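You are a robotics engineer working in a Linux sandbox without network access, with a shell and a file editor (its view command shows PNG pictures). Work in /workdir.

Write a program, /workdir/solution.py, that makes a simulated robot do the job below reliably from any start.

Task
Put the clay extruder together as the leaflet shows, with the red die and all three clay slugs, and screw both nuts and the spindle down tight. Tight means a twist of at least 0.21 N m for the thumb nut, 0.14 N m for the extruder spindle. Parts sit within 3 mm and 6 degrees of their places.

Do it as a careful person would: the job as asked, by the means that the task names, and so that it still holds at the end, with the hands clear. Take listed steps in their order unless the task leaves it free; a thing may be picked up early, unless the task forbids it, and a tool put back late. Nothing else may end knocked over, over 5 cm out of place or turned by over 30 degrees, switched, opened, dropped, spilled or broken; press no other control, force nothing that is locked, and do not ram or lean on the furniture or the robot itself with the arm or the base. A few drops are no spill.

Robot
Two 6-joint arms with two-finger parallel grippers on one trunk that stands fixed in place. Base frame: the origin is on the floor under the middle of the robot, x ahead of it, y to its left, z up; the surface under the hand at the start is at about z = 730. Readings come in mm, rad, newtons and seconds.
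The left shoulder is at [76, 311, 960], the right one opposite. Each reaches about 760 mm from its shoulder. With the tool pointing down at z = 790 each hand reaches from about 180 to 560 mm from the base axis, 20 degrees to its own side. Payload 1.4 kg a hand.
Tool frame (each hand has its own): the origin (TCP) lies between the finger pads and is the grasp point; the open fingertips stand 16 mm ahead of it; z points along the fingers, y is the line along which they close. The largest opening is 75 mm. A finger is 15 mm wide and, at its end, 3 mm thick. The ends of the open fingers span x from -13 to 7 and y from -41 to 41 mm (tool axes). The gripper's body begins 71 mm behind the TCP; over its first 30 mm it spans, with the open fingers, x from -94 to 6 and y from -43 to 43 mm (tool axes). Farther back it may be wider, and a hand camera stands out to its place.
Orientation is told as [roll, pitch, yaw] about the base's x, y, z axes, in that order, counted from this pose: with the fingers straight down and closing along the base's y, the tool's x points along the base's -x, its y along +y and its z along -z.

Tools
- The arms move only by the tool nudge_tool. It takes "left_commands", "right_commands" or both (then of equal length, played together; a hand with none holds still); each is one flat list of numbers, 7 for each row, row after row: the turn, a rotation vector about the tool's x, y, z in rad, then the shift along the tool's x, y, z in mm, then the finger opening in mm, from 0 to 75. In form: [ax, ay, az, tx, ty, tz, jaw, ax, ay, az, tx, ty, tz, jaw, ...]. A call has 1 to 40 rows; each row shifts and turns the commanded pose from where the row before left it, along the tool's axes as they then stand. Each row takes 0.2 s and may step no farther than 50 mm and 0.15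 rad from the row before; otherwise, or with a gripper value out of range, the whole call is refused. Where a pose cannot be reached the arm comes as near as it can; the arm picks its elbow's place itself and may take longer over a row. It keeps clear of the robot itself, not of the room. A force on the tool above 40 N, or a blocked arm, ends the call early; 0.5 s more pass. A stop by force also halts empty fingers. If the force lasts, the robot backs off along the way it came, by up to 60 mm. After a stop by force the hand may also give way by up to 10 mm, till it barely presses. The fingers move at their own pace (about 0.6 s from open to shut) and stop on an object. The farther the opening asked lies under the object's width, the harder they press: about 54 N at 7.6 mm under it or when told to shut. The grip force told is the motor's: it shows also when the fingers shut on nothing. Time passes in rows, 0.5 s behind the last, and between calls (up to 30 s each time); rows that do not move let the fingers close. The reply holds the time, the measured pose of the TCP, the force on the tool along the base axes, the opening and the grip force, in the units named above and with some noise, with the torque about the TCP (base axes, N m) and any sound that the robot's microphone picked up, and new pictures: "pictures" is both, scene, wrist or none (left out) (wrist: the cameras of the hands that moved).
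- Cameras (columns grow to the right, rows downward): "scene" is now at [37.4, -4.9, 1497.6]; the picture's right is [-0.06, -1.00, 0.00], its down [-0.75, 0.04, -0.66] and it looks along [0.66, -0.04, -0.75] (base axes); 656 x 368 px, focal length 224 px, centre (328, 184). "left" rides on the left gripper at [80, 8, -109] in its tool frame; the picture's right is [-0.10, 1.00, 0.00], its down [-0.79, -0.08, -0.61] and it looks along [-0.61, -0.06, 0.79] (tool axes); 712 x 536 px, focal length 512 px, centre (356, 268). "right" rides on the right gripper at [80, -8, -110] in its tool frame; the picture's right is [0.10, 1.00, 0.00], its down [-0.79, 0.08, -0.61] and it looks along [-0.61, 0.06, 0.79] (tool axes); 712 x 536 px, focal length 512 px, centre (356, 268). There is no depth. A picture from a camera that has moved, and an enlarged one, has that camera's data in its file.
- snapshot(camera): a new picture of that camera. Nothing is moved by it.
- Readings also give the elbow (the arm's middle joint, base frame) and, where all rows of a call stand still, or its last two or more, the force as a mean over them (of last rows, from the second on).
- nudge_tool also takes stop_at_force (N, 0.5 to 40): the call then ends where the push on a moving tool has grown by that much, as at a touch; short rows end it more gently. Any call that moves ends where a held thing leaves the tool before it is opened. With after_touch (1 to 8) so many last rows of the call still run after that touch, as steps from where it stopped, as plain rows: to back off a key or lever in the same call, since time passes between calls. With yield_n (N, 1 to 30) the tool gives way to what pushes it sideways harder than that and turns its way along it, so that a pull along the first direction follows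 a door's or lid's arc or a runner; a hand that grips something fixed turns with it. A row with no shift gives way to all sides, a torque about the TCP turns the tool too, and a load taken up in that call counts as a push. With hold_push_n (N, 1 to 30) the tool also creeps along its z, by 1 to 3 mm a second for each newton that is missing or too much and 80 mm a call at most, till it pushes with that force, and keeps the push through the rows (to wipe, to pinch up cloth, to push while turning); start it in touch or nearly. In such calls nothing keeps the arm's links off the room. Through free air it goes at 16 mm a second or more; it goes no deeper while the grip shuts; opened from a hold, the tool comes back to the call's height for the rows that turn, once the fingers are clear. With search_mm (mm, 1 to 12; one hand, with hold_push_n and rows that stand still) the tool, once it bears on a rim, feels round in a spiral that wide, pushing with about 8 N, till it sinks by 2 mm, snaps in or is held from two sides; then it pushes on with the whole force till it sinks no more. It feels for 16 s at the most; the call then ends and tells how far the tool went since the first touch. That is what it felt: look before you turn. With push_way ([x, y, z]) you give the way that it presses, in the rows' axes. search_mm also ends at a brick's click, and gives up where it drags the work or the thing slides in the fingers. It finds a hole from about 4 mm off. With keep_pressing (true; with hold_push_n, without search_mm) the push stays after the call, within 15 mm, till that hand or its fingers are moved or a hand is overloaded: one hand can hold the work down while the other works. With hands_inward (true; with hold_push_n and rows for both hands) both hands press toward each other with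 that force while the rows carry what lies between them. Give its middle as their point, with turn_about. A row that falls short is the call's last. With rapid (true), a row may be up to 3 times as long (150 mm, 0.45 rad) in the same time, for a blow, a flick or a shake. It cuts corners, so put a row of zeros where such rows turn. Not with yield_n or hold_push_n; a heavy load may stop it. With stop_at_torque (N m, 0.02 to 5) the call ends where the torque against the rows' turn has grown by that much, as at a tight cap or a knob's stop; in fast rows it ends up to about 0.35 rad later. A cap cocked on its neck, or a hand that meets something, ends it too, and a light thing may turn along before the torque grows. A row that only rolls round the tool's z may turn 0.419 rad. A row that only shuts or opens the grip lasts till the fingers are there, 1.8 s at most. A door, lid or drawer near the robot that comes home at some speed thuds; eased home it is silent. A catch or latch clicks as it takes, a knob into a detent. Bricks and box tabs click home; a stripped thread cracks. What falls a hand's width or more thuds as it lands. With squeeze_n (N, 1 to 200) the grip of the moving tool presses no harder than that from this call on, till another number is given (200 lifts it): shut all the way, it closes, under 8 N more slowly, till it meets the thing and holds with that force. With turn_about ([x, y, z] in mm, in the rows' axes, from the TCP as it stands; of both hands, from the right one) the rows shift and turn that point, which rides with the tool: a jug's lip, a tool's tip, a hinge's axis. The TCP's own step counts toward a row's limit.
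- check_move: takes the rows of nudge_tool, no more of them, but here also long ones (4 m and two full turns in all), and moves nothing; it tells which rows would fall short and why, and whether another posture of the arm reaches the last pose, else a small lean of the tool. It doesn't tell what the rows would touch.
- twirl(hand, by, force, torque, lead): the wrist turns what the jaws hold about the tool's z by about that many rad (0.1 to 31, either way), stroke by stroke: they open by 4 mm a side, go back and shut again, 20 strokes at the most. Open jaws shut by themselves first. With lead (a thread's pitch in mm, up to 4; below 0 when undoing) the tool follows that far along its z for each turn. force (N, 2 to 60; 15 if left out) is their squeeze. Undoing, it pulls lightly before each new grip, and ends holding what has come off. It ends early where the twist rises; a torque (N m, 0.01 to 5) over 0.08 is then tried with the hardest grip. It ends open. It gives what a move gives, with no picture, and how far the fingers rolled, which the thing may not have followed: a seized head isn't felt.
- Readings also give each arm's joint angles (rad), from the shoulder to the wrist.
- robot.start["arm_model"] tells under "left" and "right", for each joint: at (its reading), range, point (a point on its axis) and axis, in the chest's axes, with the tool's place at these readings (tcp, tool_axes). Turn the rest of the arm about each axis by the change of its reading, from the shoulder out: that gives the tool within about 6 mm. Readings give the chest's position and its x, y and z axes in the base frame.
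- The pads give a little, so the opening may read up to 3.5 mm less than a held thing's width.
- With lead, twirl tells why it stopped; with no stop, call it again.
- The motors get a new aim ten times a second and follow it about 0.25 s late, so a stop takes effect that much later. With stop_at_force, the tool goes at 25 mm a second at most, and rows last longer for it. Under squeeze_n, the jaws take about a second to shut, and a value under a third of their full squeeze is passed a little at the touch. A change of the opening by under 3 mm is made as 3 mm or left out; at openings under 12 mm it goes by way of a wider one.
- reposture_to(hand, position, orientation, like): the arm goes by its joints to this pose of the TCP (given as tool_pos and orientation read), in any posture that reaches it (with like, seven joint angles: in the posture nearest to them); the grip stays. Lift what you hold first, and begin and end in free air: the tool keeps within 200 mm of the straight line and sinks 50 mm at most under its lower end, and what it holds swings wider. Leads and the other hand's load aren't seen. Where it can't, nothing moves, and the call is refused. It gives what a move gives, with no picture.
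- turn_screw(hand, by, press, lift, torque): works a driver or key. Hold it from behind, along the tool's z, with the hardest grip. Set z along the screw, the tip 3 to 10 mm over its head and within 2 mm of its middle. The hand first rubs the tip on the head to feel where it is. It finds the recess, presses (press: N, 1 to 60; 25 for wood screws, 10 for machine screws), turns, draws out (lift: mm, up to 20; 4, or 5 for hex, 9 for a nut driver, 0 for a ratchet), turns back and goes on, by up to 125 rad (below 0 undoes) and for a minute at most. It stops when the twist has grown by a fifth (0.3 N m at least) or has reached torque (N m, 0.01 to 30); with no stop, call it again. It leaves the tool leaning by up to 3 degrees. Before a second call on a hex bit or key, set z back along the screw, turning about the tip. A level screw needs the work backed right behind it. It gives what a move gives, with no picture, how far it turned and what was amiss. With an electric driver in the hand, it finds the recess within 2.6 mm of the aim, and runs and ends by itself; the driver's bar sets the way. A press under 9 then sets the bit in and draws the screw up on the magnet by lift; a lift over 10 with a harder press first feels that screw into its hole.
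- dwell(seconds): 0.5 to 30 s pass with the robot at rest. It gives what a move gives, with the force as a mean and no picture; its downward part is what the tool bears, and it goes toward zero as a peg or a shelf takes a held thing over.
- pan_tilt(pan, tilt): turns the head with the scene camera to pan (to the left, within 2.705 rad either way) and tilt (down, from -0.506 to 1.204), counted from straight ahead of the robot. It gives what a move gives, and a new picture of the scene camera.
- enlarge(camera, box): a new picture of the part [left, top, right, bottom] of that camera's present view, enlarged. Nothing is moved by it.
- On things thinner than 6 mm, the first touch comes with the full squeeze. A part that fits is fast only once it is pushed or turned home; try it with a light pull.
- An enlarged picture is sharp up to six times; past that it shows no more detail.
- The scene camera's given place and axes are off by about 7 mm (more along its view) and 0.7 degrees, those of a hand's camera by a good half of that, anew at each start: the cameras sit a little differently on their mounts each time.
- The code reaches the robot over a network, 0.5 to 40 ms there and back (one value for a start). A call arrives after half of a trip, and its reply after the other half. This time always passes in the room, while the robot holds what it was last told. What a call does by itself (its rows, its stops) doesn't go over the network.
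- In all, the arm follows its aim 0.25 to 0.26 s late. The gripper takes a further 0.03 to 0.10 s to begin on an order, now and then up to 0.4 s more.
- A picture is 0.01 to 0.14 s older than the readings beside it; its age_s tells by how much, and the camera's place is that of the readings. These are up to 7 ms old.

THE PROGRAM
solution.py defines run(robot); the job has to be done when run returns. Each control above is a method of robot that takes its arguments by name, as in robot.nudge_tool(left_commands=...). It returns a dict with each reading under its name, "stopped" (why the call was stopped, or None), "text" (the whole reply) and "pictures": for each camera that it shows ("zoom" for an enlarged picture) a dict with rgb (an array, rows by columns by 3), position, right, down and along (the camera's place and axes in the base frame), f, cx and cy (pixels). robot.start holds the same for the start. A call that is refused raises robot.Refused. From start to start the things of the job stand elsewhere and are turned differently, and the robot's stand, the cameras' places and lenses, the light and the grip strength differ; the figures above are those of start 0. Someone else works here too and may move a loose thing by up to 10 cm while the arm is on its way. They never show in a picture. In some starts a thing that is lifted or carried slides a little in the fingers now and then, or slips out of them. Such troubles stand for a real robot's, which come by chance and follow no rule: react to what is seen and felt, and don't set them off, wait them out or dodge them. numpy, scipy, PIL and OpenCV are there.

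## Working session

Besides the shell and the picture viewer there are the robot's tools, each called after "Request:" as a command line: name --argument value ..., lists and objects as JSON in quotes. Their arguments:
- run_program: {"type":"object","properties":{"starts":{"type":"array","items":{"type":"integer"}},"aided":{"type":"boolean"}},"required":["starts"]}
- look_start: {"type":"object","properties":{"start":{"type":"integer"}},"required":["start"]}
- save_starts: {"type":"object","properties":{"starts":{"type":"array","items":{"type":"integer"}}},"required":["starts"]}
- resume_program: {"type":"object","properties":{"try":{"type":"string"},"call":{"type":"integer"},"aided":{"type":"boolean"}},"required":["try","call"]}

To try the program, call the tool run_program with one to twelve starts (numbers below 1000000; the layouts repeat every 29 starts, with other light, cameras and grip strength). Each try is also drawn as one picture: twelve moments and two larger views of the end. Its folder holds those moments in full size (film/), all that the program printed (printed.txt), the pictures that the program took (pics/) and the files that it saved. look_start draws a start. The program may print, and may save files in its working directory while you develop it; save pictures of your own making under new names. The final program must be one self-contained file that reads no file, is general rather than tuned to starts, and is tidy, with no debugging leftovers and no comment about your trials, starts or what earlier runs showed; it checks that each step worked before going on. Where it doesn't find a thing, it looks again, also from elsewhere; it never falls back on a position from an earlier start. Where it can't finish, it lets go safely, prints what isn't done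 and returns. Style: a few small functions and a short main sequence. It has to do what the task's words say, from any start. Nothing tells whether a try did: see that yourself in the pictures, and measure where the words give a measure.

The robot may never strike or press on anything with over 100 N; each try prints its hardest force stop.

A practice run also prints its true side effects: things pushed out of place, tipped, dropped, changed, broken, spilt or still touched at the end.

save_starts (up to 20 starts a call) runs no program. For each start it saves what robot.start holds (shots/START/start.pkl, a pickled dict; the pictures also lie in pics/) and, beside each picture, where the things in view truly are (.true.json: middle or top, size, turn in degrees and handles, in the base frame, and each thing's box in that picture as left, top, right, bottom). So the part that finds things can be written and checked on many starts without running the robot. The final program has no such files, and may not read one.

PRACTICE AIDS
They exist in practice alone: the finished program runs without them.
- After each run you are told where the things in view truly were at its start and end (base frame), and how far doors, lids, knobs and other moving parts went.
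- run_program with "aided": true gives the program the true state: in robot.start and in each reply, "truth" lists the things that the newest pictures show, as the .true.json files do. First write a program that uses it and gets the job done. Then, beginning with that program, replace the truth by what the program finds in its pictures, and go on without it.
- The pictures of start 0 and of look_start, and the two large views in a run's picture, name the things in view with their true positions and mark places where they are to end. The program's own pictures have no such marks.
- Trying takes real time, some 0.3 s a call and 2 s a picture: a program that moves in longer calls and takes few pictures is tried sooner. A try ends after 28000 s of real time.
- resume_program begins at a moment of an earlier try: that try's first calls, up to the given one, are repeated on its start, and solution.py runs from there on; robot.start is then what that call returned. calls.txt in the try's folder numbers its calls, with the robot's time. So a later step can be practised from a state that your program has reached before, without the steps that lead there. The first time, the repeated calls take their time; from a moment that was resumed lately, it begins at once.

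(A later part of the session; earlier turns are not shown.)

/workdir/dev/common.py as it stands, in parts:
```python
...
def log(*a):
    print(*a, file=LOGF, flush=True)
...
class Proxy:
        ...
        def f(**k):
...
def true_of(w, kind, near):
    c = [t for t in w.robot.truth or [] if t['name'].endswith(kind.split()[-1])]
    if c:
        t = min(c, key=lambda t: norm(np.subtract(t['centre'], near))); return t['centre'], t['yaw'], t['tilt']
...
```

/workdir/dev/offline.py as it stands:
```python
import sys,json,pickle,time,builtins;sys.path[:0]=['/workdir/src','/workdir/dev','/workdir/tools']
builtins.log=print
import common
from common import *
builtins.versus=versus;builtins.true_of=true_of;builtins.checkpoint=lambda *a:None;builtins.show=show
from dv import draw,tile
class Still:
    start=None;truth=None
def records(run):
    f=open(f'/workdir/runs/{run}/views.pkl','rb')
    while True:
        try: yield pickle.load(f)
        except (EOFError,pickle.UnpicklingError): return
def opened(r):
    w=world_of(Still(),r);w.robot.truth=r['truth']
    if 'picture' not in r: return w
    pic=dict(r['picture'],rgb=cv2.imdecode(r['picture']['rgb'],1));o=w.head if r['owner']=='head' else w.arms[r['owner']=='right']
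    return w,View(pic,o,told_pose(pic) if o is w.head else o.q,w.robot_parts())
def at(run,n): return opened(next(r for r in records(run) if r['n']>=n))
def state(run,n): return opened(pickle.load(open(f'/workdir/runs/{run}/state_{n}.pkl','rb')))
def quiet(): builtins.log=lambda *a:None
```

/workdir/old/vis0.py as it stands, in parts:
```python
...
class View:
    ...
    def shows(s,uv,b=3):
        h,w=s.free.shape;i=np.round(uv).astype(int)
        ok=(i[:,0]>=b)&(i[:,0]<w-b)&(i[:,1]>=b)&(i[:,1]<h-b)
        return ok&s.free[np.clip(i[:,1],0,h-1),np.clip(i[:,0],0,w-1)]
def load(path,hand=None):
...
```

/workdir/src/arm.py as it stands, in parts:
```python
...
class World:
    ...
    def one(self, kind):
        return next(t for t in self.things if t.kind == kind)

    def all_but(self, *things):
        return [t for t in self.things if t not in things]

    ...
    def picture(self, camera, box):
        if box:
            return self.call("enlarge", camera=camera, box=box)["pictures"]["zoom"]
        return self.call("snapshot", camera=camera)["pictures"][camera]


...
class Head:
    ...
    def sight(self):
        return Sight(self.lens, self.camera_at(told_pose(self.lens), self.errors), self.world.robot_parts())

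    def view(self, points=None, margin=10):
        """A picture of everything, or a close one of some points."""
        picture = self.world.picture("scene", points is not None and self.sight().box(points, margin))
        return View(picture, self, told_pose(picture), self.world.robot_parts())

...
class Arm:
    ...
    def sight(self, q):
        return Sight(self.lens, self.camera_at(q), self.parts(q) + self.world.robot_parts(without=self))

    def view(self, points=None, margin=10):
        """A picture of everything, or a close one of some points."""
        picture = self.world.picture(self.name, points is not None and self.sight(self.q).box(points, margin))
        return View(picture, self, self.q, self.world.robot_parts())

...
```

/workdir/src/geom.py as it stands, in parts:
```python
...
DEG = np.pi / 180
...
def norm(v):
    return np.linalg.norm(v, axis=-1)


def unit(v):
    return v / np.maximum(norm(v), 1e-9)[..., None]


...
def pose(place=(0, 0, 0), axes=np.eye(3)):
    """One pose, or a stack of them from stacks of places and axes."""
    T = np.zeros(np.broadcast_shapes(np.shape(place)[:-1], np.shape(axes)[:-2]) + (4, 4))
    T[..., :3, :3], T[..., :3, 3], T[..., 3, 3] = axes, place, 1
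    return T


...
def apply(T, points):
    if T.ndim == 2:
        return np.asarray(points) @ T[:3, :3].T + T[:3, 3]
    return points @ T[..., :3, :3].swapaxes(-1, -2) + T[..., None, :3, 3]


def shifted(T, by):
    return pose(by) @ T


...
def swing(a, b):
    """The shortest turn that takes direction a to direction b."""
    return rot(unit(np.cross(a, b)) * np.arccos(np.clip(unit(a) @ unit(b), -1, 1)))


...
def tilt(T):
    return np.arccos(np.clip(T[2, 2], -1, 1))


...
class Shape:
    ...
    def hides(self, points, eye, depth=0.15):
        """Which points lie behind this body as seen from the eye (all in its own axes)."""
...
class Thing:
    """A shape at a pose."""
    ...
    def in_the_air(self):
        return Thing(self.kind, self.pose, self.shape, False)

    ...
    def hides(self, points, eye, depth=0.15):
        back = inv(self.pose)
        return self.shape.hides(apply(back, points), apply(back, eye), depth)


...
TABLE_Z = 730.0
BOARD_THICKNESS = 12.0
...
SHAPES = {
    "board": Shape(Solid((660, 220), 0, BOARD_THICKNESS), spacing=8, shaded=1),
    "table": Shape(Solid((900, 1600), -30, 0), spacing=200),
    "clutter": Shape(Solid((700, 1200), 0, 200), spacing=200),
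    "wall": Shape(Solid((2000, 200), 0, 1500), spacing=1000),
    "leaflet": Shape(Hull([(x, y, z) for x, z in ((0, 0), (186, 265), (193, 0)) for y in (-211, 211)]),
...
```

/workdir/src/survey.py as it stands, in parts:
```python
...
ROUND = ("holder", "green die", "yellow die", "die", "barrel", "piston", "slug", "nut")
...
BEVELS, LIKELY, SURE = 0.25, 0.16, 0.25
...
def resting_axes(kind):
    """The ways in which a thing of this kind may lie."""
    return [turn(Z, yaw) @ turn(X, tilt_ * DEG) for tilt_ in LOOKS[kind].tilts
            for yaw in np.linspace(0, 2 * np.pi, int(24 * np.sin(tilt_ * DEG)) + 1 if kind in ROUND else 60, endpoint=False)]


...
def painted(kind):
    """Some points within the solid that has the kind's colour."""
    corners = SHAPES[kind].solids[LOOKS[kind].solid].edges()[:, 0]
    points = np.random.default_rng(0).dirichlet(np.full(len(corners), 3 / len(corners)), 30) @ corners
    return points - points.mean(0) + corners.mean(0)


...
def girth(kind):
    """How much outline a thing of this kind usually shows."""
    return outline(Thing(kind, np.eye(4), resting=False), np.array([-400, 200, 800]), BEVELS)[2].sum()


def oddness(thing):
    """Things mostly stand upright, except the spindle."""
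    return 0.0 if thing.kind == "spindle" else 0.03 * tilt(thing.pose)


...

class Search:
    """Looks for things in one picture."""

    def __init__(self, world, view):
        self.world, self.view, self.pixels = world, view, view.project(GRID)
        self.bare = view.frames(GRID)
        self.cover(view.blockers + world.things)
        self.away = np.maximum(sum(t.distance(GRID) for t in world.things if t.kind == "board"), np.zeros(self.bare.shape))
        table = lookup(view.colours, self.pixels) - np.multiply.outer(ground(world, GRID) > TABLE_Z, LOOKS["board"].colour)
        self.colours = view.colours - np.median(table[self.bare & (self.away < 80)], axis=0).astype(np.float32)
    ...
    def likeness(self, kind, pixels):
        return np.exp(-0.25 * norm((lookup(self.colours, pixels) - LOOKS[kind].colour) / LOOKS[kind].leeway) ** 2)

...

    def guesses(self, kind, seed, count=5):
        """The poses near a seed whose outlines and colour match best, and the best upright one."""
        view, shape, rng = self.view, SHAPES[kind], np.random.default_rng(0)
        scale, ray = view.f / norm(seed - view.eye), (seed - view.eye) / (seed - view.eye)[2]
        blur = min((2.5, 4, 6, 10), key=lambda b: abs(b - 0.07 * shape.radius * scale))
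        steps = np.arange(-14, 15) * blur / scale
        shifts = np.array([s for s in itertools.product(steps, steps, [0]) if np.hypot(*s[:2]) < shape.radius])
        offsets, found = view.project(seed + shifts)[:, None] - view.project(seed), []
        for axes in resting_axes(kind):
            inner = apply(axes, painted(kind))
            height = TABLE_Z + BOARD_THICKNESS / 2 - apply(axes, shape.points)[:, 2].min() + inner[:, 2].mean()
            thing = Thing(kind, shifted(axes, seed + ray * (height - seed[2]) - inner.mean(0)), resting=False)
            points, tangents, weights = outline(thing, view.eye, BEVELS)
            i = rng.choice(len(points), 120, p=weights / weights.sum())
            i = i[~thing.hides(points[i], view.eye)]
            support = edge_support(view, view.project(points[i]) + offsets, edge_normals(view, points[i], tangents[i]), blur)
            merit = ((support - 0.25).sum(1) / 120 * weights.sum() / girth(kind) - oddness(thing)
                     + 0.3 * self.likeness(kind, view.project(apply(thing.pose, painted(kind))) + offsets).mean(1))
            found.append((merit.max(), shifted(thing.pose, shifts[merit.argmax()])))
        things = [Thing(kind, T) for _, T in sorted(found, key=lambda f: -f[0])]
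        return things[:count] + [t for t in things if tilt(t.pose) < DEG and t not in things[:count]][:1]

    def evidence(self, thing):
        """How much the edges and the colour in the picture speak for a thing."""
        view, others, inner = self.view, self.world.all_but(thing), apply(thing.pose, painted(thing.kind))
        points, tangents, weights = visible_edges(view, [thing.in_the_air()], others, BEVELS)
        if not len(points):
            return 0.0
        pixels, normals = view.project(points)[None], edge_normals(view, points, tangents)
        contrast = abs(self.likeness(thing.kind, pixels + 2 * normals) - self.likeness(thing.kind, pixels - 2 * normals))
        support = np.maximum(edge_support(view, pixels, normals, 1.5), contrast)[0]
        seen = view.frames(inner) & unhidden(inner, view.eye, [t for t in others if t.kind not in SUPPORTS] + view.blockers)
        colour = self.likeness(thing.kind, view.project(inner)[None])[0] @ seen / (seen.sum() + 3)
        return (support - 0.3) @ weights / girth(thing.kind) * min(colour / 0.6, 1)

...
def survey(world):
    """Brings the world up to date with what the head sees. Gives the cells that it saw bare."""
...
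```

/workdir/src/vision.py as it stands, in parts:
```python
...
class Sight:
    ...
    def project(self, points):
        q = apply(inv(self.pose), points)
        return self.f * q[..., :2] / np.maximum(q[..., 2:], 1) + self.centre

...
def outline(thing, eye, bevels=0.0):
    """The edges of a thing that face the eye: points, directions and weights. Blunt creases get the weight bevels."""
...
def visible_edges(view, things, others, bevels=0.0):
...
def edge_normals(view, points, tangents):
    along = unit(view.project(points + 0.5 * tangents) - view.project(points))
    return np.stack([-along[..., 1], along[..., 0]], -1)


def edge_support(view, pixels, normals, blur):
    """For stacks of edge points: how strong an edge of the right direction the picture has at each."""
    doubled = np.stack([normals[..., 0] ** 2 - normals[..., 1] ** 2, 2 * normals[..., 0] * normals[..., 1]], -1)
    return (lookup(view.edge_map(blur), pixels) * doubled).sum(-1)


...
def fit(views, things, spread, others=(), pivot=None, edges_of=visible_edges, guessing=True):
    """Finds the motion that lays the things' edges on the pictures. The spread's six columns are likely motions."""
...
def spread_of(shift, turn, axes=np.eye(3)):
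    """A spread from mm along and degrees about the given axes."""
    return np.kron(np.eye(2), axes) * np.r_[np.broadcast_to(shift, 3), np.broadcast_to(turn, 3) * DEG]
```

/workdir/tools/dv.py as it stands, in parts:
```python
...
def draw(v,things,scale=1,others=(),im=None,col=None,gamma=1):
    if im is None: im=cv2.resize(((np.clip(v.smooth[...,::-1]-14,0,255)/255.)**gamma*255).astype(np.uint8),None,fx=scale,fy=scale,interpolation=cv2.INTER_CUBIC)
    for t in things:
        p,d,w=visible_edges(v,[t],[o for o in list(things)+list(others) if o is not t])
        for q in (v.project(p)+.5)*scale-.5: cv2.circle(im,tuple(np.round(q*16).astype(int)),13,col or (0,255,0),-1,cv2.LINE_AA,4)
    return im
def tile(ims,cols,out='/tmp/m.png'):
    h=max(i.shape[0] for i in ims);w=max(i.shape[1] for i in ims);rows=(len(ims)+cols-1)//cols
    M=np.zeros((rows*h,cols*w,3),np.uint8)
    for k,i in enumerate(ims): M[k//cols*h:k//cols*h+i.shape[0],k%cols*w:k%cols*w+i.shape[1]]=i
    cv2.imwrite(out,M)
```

View /tmp/m.png

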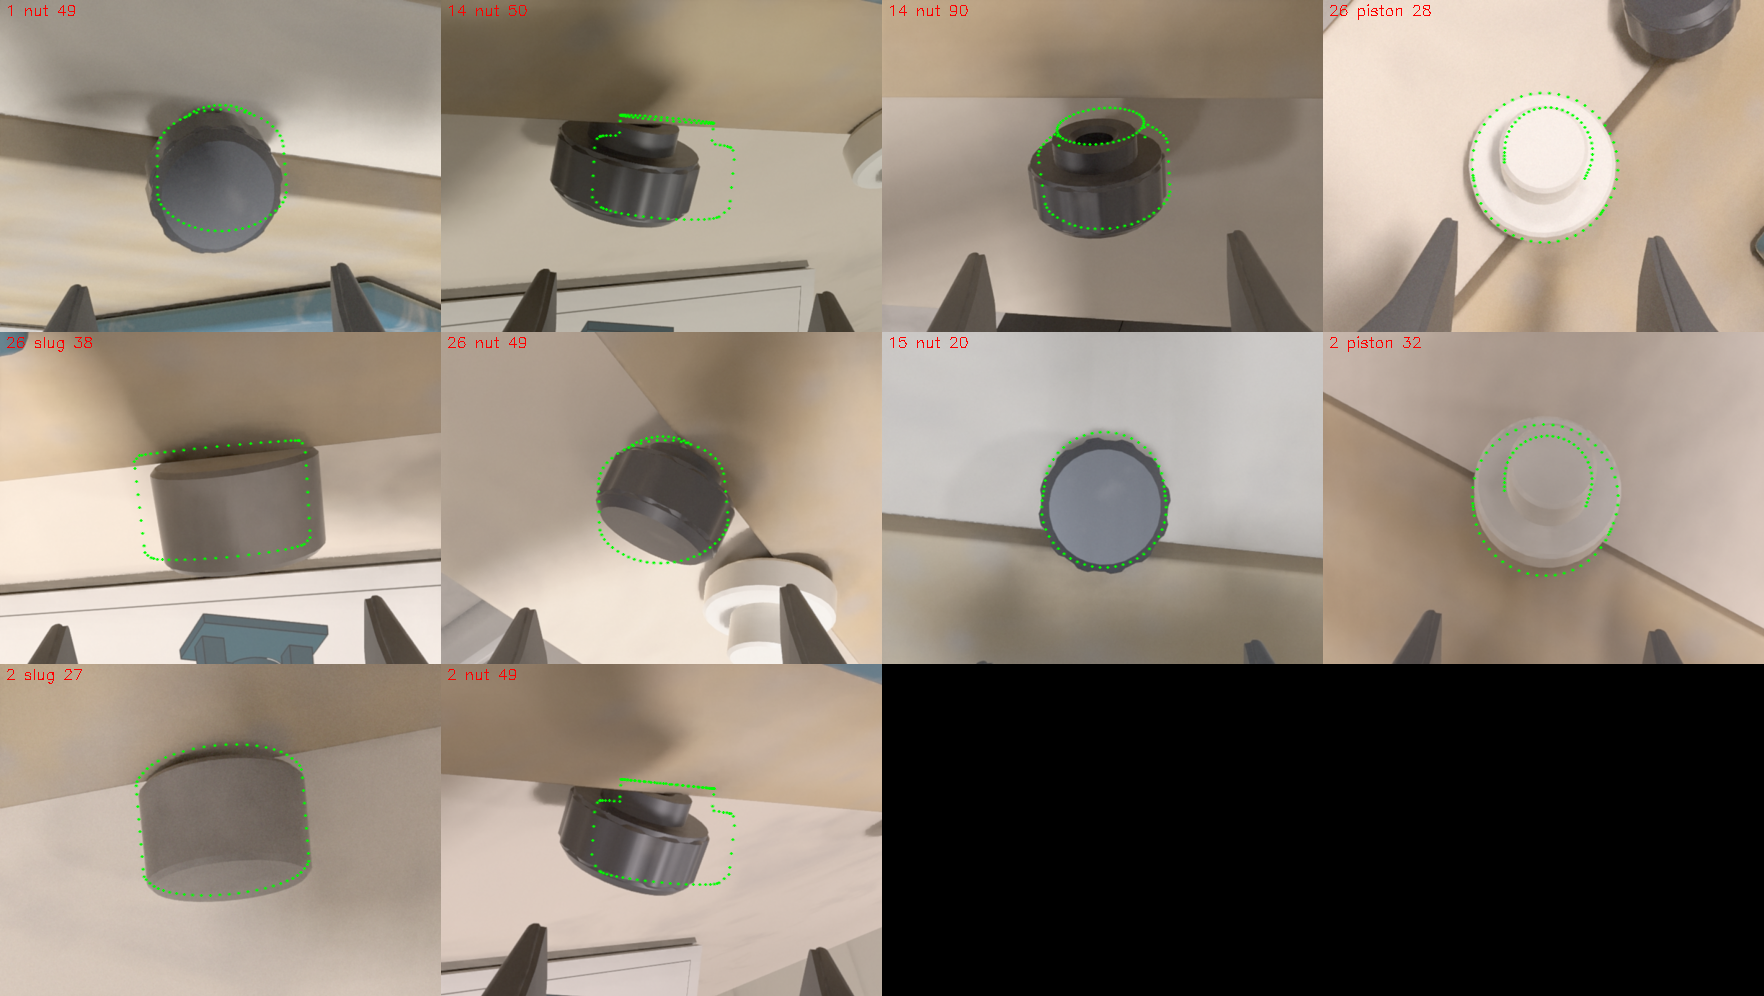

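```bash
cd /workdir && python - <<'E'
s=open('src/survey.py').read()
a=s.index("    def guesses(self, kind, seed, count=5):");b=s.index("    def evidence(self, thing):")
s=s[:a]+'''    def guesses(self, kind, seed):
        """The poses near a seed whose outlines and colour match best."""
        ray, things = (seed - self.view.eye) / (seed - self.view.eye)[2], []
        for axes in resting_axes(kind):
            inner = apply(axes, painted(kind))
            height = TABLE_Z + BOARD_THICKNESS / 2 - apply(axes, SHAPES[kind].points)[:, 2].min() + inner[:, 2].mean()
            things.append(Thing(kind, shifted(axes, seed + ray * (height - seed[2]) - inner.mean(0))))
        return best_matches(self.view, things, self.likeness)

'''+s[b:]
s=s.replace('''class Search:
''','''def best_matches(view, things, likeness=None, count=5):
    """Slides each of the things across the picture. Gives those that match it best, and the best upright one."""
    kind, radius, rng = things[0].kind, things[0].shape.radius, np.random.default_rng(0)
    scale = view.f / norm(things[0].middle - view.eye)
    blur = min((2.5, 4, 6, 10), key=lambda b: abs(b - 0.07 * radius * scale))
    steps = np.arange(-14, 15) * blur / scale
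    shifts = np.array([s for s in itertools.product(steps, steps, [0]) if np.hypot(*s[:2]) < radius]) @ view.pose[:3, :3].T
    offsets, found = view.project(things[0].middle + shifts)[:, None] - view.project(things[0].middle), []
    for thing in things:
        points, tangents, weights = outline(thing.in_the_air(), view.eye, BEVELS)
        i = rng.choice(len(points), 120, p=weights / weights.sum())
        i = i[~thing.hides(points[i], view.eye)]
        support = edge_support(view, view.project(points[i]) + offsets, edge_normals(view, points[i], tangents[i]), blur)
        merit = (support - 0.25).sum(1) / 120 * weights.sum() / girth(kind) - oddness(thing)
        if likeness:
            merit += 0.3 * likeness(kind, view.project(apply(thing.pose, painted(kind))) + offsets).mean(1)
        found.append((merit.max(), thing.at(shifted(thing.pose, shifts[merit.argmax()]))))
    things = [thing for _, thing in sorted(found, key=lambda f: -f[0])]
    return things[:count] + [t for t in things if tilt(t.pose) < DEG and t not in things[:count]][:1]


def close_fit(world, view, part):
    """How well a close picture shows a part near where the head saw it, and the pose that it shows."""
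    others, found = world.all_but(part), []
    ray = unit(part.middle - world.head.sight().eye)
    turned = [part.at(shifted(axes, part.middle - apply(axes, part.shape.middle))) for axes in resting_axes(part.kind) if part.kind in ROUND]
    for guess in [part] + (best_matches(view, turned, count=8) if turned else []):
        spread = spread_of([2.5, 2.5, 4], 6 if turned else 3, swing(Z, ray))
        for share in (1, 0.5):
            result = fit([view], [guess.in_the_air()], share * spread, others, edges_of=functools.partial(visible_edges, bevels=BEVELS), guessing=share == 1)
            guess = guess.at(result.move @ guess.pose)
        shown = visible_edges(view, [guess.in_the_air()], others, BEVELS)[2].sum() / girth(part.kind)
        found.append(((result.score - 0.3) * shown - oddness(guess), result.score, guess.pose))
    log('  close', part.kind, [(round(a, 2), round(b, 2), round(tilt(T) / DEG)) for a, b, T in found])
    return max(found, key=lambda f: f[0])[1:]


class Search:
''')
open('src/survey.py','w').write(s)
E
cat > dev/tlook.py <<'E'
import sys;sys.path.insert(0,'/workdir/dev')
from offline import *
if '-v' not in sys.argv: quiet()
ims=[]
for n,wide,zoom,i,tr in pickle.load(open('/tmp/looks.pkl','rb')):
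    w,v=opened(zoom);t=w.things[i];t0=time.process_time()
    st=w.one('stand');d=st.middle-true_of(w,'stand',st.middle)[0] if true_of(w,'stand',st.middle) else np.zeros(3)
    sc,T=close_fit(w,v,t);u=t.at(T)
    print(n,t.kind,f'{time.process_time()-t0:.1f}s score {sc:.2f} tilt {tilt(t.pose)/DEG:.0f} -> {tilt(T)/DEG:.0f} true {tr[2]} moved',u.middle-t.middle,'err',u.middle-tr[0]-d)
    if tr[2]>5 and t.kind!='spindle': ims.append(draw(v,[u],0.5,gamma=.6))
tile(ims,5)
E
OMP_NUM_THREADS=1 python dev/tlook.py
```

```text
1 spindle 0.3s score 0.86 tilt 87 -> 85 true 86 moved [-3.12 -2.01  4.07] err [-5.01 -2.92  2.55]
1 piston 2.5s score 0.90 tilt 27 -> 27 true 27 moved [ 0.83 -1.5   0.01] err [-0.32  0.17 -0.1 ]
1 nut 2.2s score 0.78 tilt 0 -> 1 true 0 moved [-2.15  0.86  1.53] err [-1.51  2.37  1.32]
1 nut 2.4s score 0.79 tilt 16 -> 48 true 49 moved [ 0.36 -1.8   3.61] err [-2.88  0.01  0.69]
14 spindle 0.3s score 0.58 tilt 71 -> 70 true 70 moved [ 0.69  1.16 -2.92] err [ 2.83 -0.48 -3.85]
14 yoke 0.3s score 0.96 tilt 9 -> 9 true 10 moved [-0.85 -0.63  3.56] err [ 1.18 -0.62  2.59]
14 slug 2.1s score 0.98 tilt 25 -> 27 true 27 moved [0.84 3.26 0.61] err [ 0.72  3.54 -0.5 ]
14 nut 2.1s score 0.73 tilt 35 -> 48 true 50 moved [ 4.1  -6.4  -2.98] err [-2.27 -3.4   1.91]
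14 nut 2.1s score 0.77 tilt 90 -> 89 true 90 moved [-1.96  1.33  1.25] err [-2.11 -0.07  0.48]
26 spindle 0.2s score 0.91 tilt 79 -> 78 true 78 moved [-2.64 -0.17  4.38] err [-3.03 -0.7   2.6 ]
26 yoke 0.2s score 0.98 tilt 11 -> 12 true 12 moved [ 0.31 -1.12  2.67] err [ 0.31 -1.74  1.71]
26 piston 2.0s score 0.89 tilt 26 -> 28 true 28 moved [-0.96 -0.64  0.4 ] err [-1.31  0.34 -0.88]
26 slug 1.7s score 0.87 tilt 30 -> 38 true 38 moved [3.6  2.79 0.26] err [3.12 1.42 0.49]
26 nut 2.0s score 0.86 tilt 0 -> 0 true 0 moved [-2.25 -1.67  2.77] err [-3.91 -1.88  2.61]
26 nut 2.5s score 0.75 tilt 17 -> 48 true 49 moved [ 0.45 -1.36  0.57] err [-0.37  0.3  -1.16]
15 spindle 0.2s score 0.62 tilt 79 -> 77 true 78 moved [0.58 1.15 6.13] err [ 4.34 -0.61  4.53]
15 nut 2.1s score 0.82 tilt 0 -> 2 true 0 moved [-0.65  1.93  2.21] err [-1.03  2.68  2.07]
15 nut 2.2s score 0.67 tilt 0 -> 17 true 20 moved [-0.83  0.58  5.7 ] err [-2.74 -0.54  2.58]
2 spindle 0.3s score 0.87 tilt 71 -> 70 true 70 moved [-1.78 -1.34  4.41] err [-2.52 -3.79  3.23]
2 piston 2.3s score 0.83 tilt 28 -> 32 true 32 moved [-2.85 -0.26  1.25] err [-3.33  0.18  0.55]
2 slug 0.6s score 0.00 tilt 26 -> 0 true 27 moved [ 0.57 -0.12  1.4 ] err [ 1.53 -1.16  0.5 ]
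2 nut 2.4s score 0.75 tilt 30 -> 48 true 49 moved [ 6.   -1.05 -3.17] err [ 0.1  -1.45  1.52]
2 nut 2.3s score 0.85 tilt 0 -> 1 true 0 moved [-1.2   0.76  1.54] err [-1.11  1.26  1.49]
9 spindle 0.2s score 0.48 tilt 79 -> 75 true 78 moved [ 0.31 -0.61 -0.27] err [-1.56 -1.15 -2.04]
9 nut 2.3s score 0.80 tilt 0 -> 0 true 0 moved [-2.08  1.13  1.58] err [-1.04  2.07  1.4 ]
9 nut 2.3s score 0.80 tilt 0 -> 1 true 0 moved [-0.25  0.67  0.59] err [-1.37  0.62  0.41]
9 piston 2.7s score 0.78 tilt 27 -> 29 true 30 moved [-0.25  0.85  1.94] err [-0.18  1.27  0.86]
```

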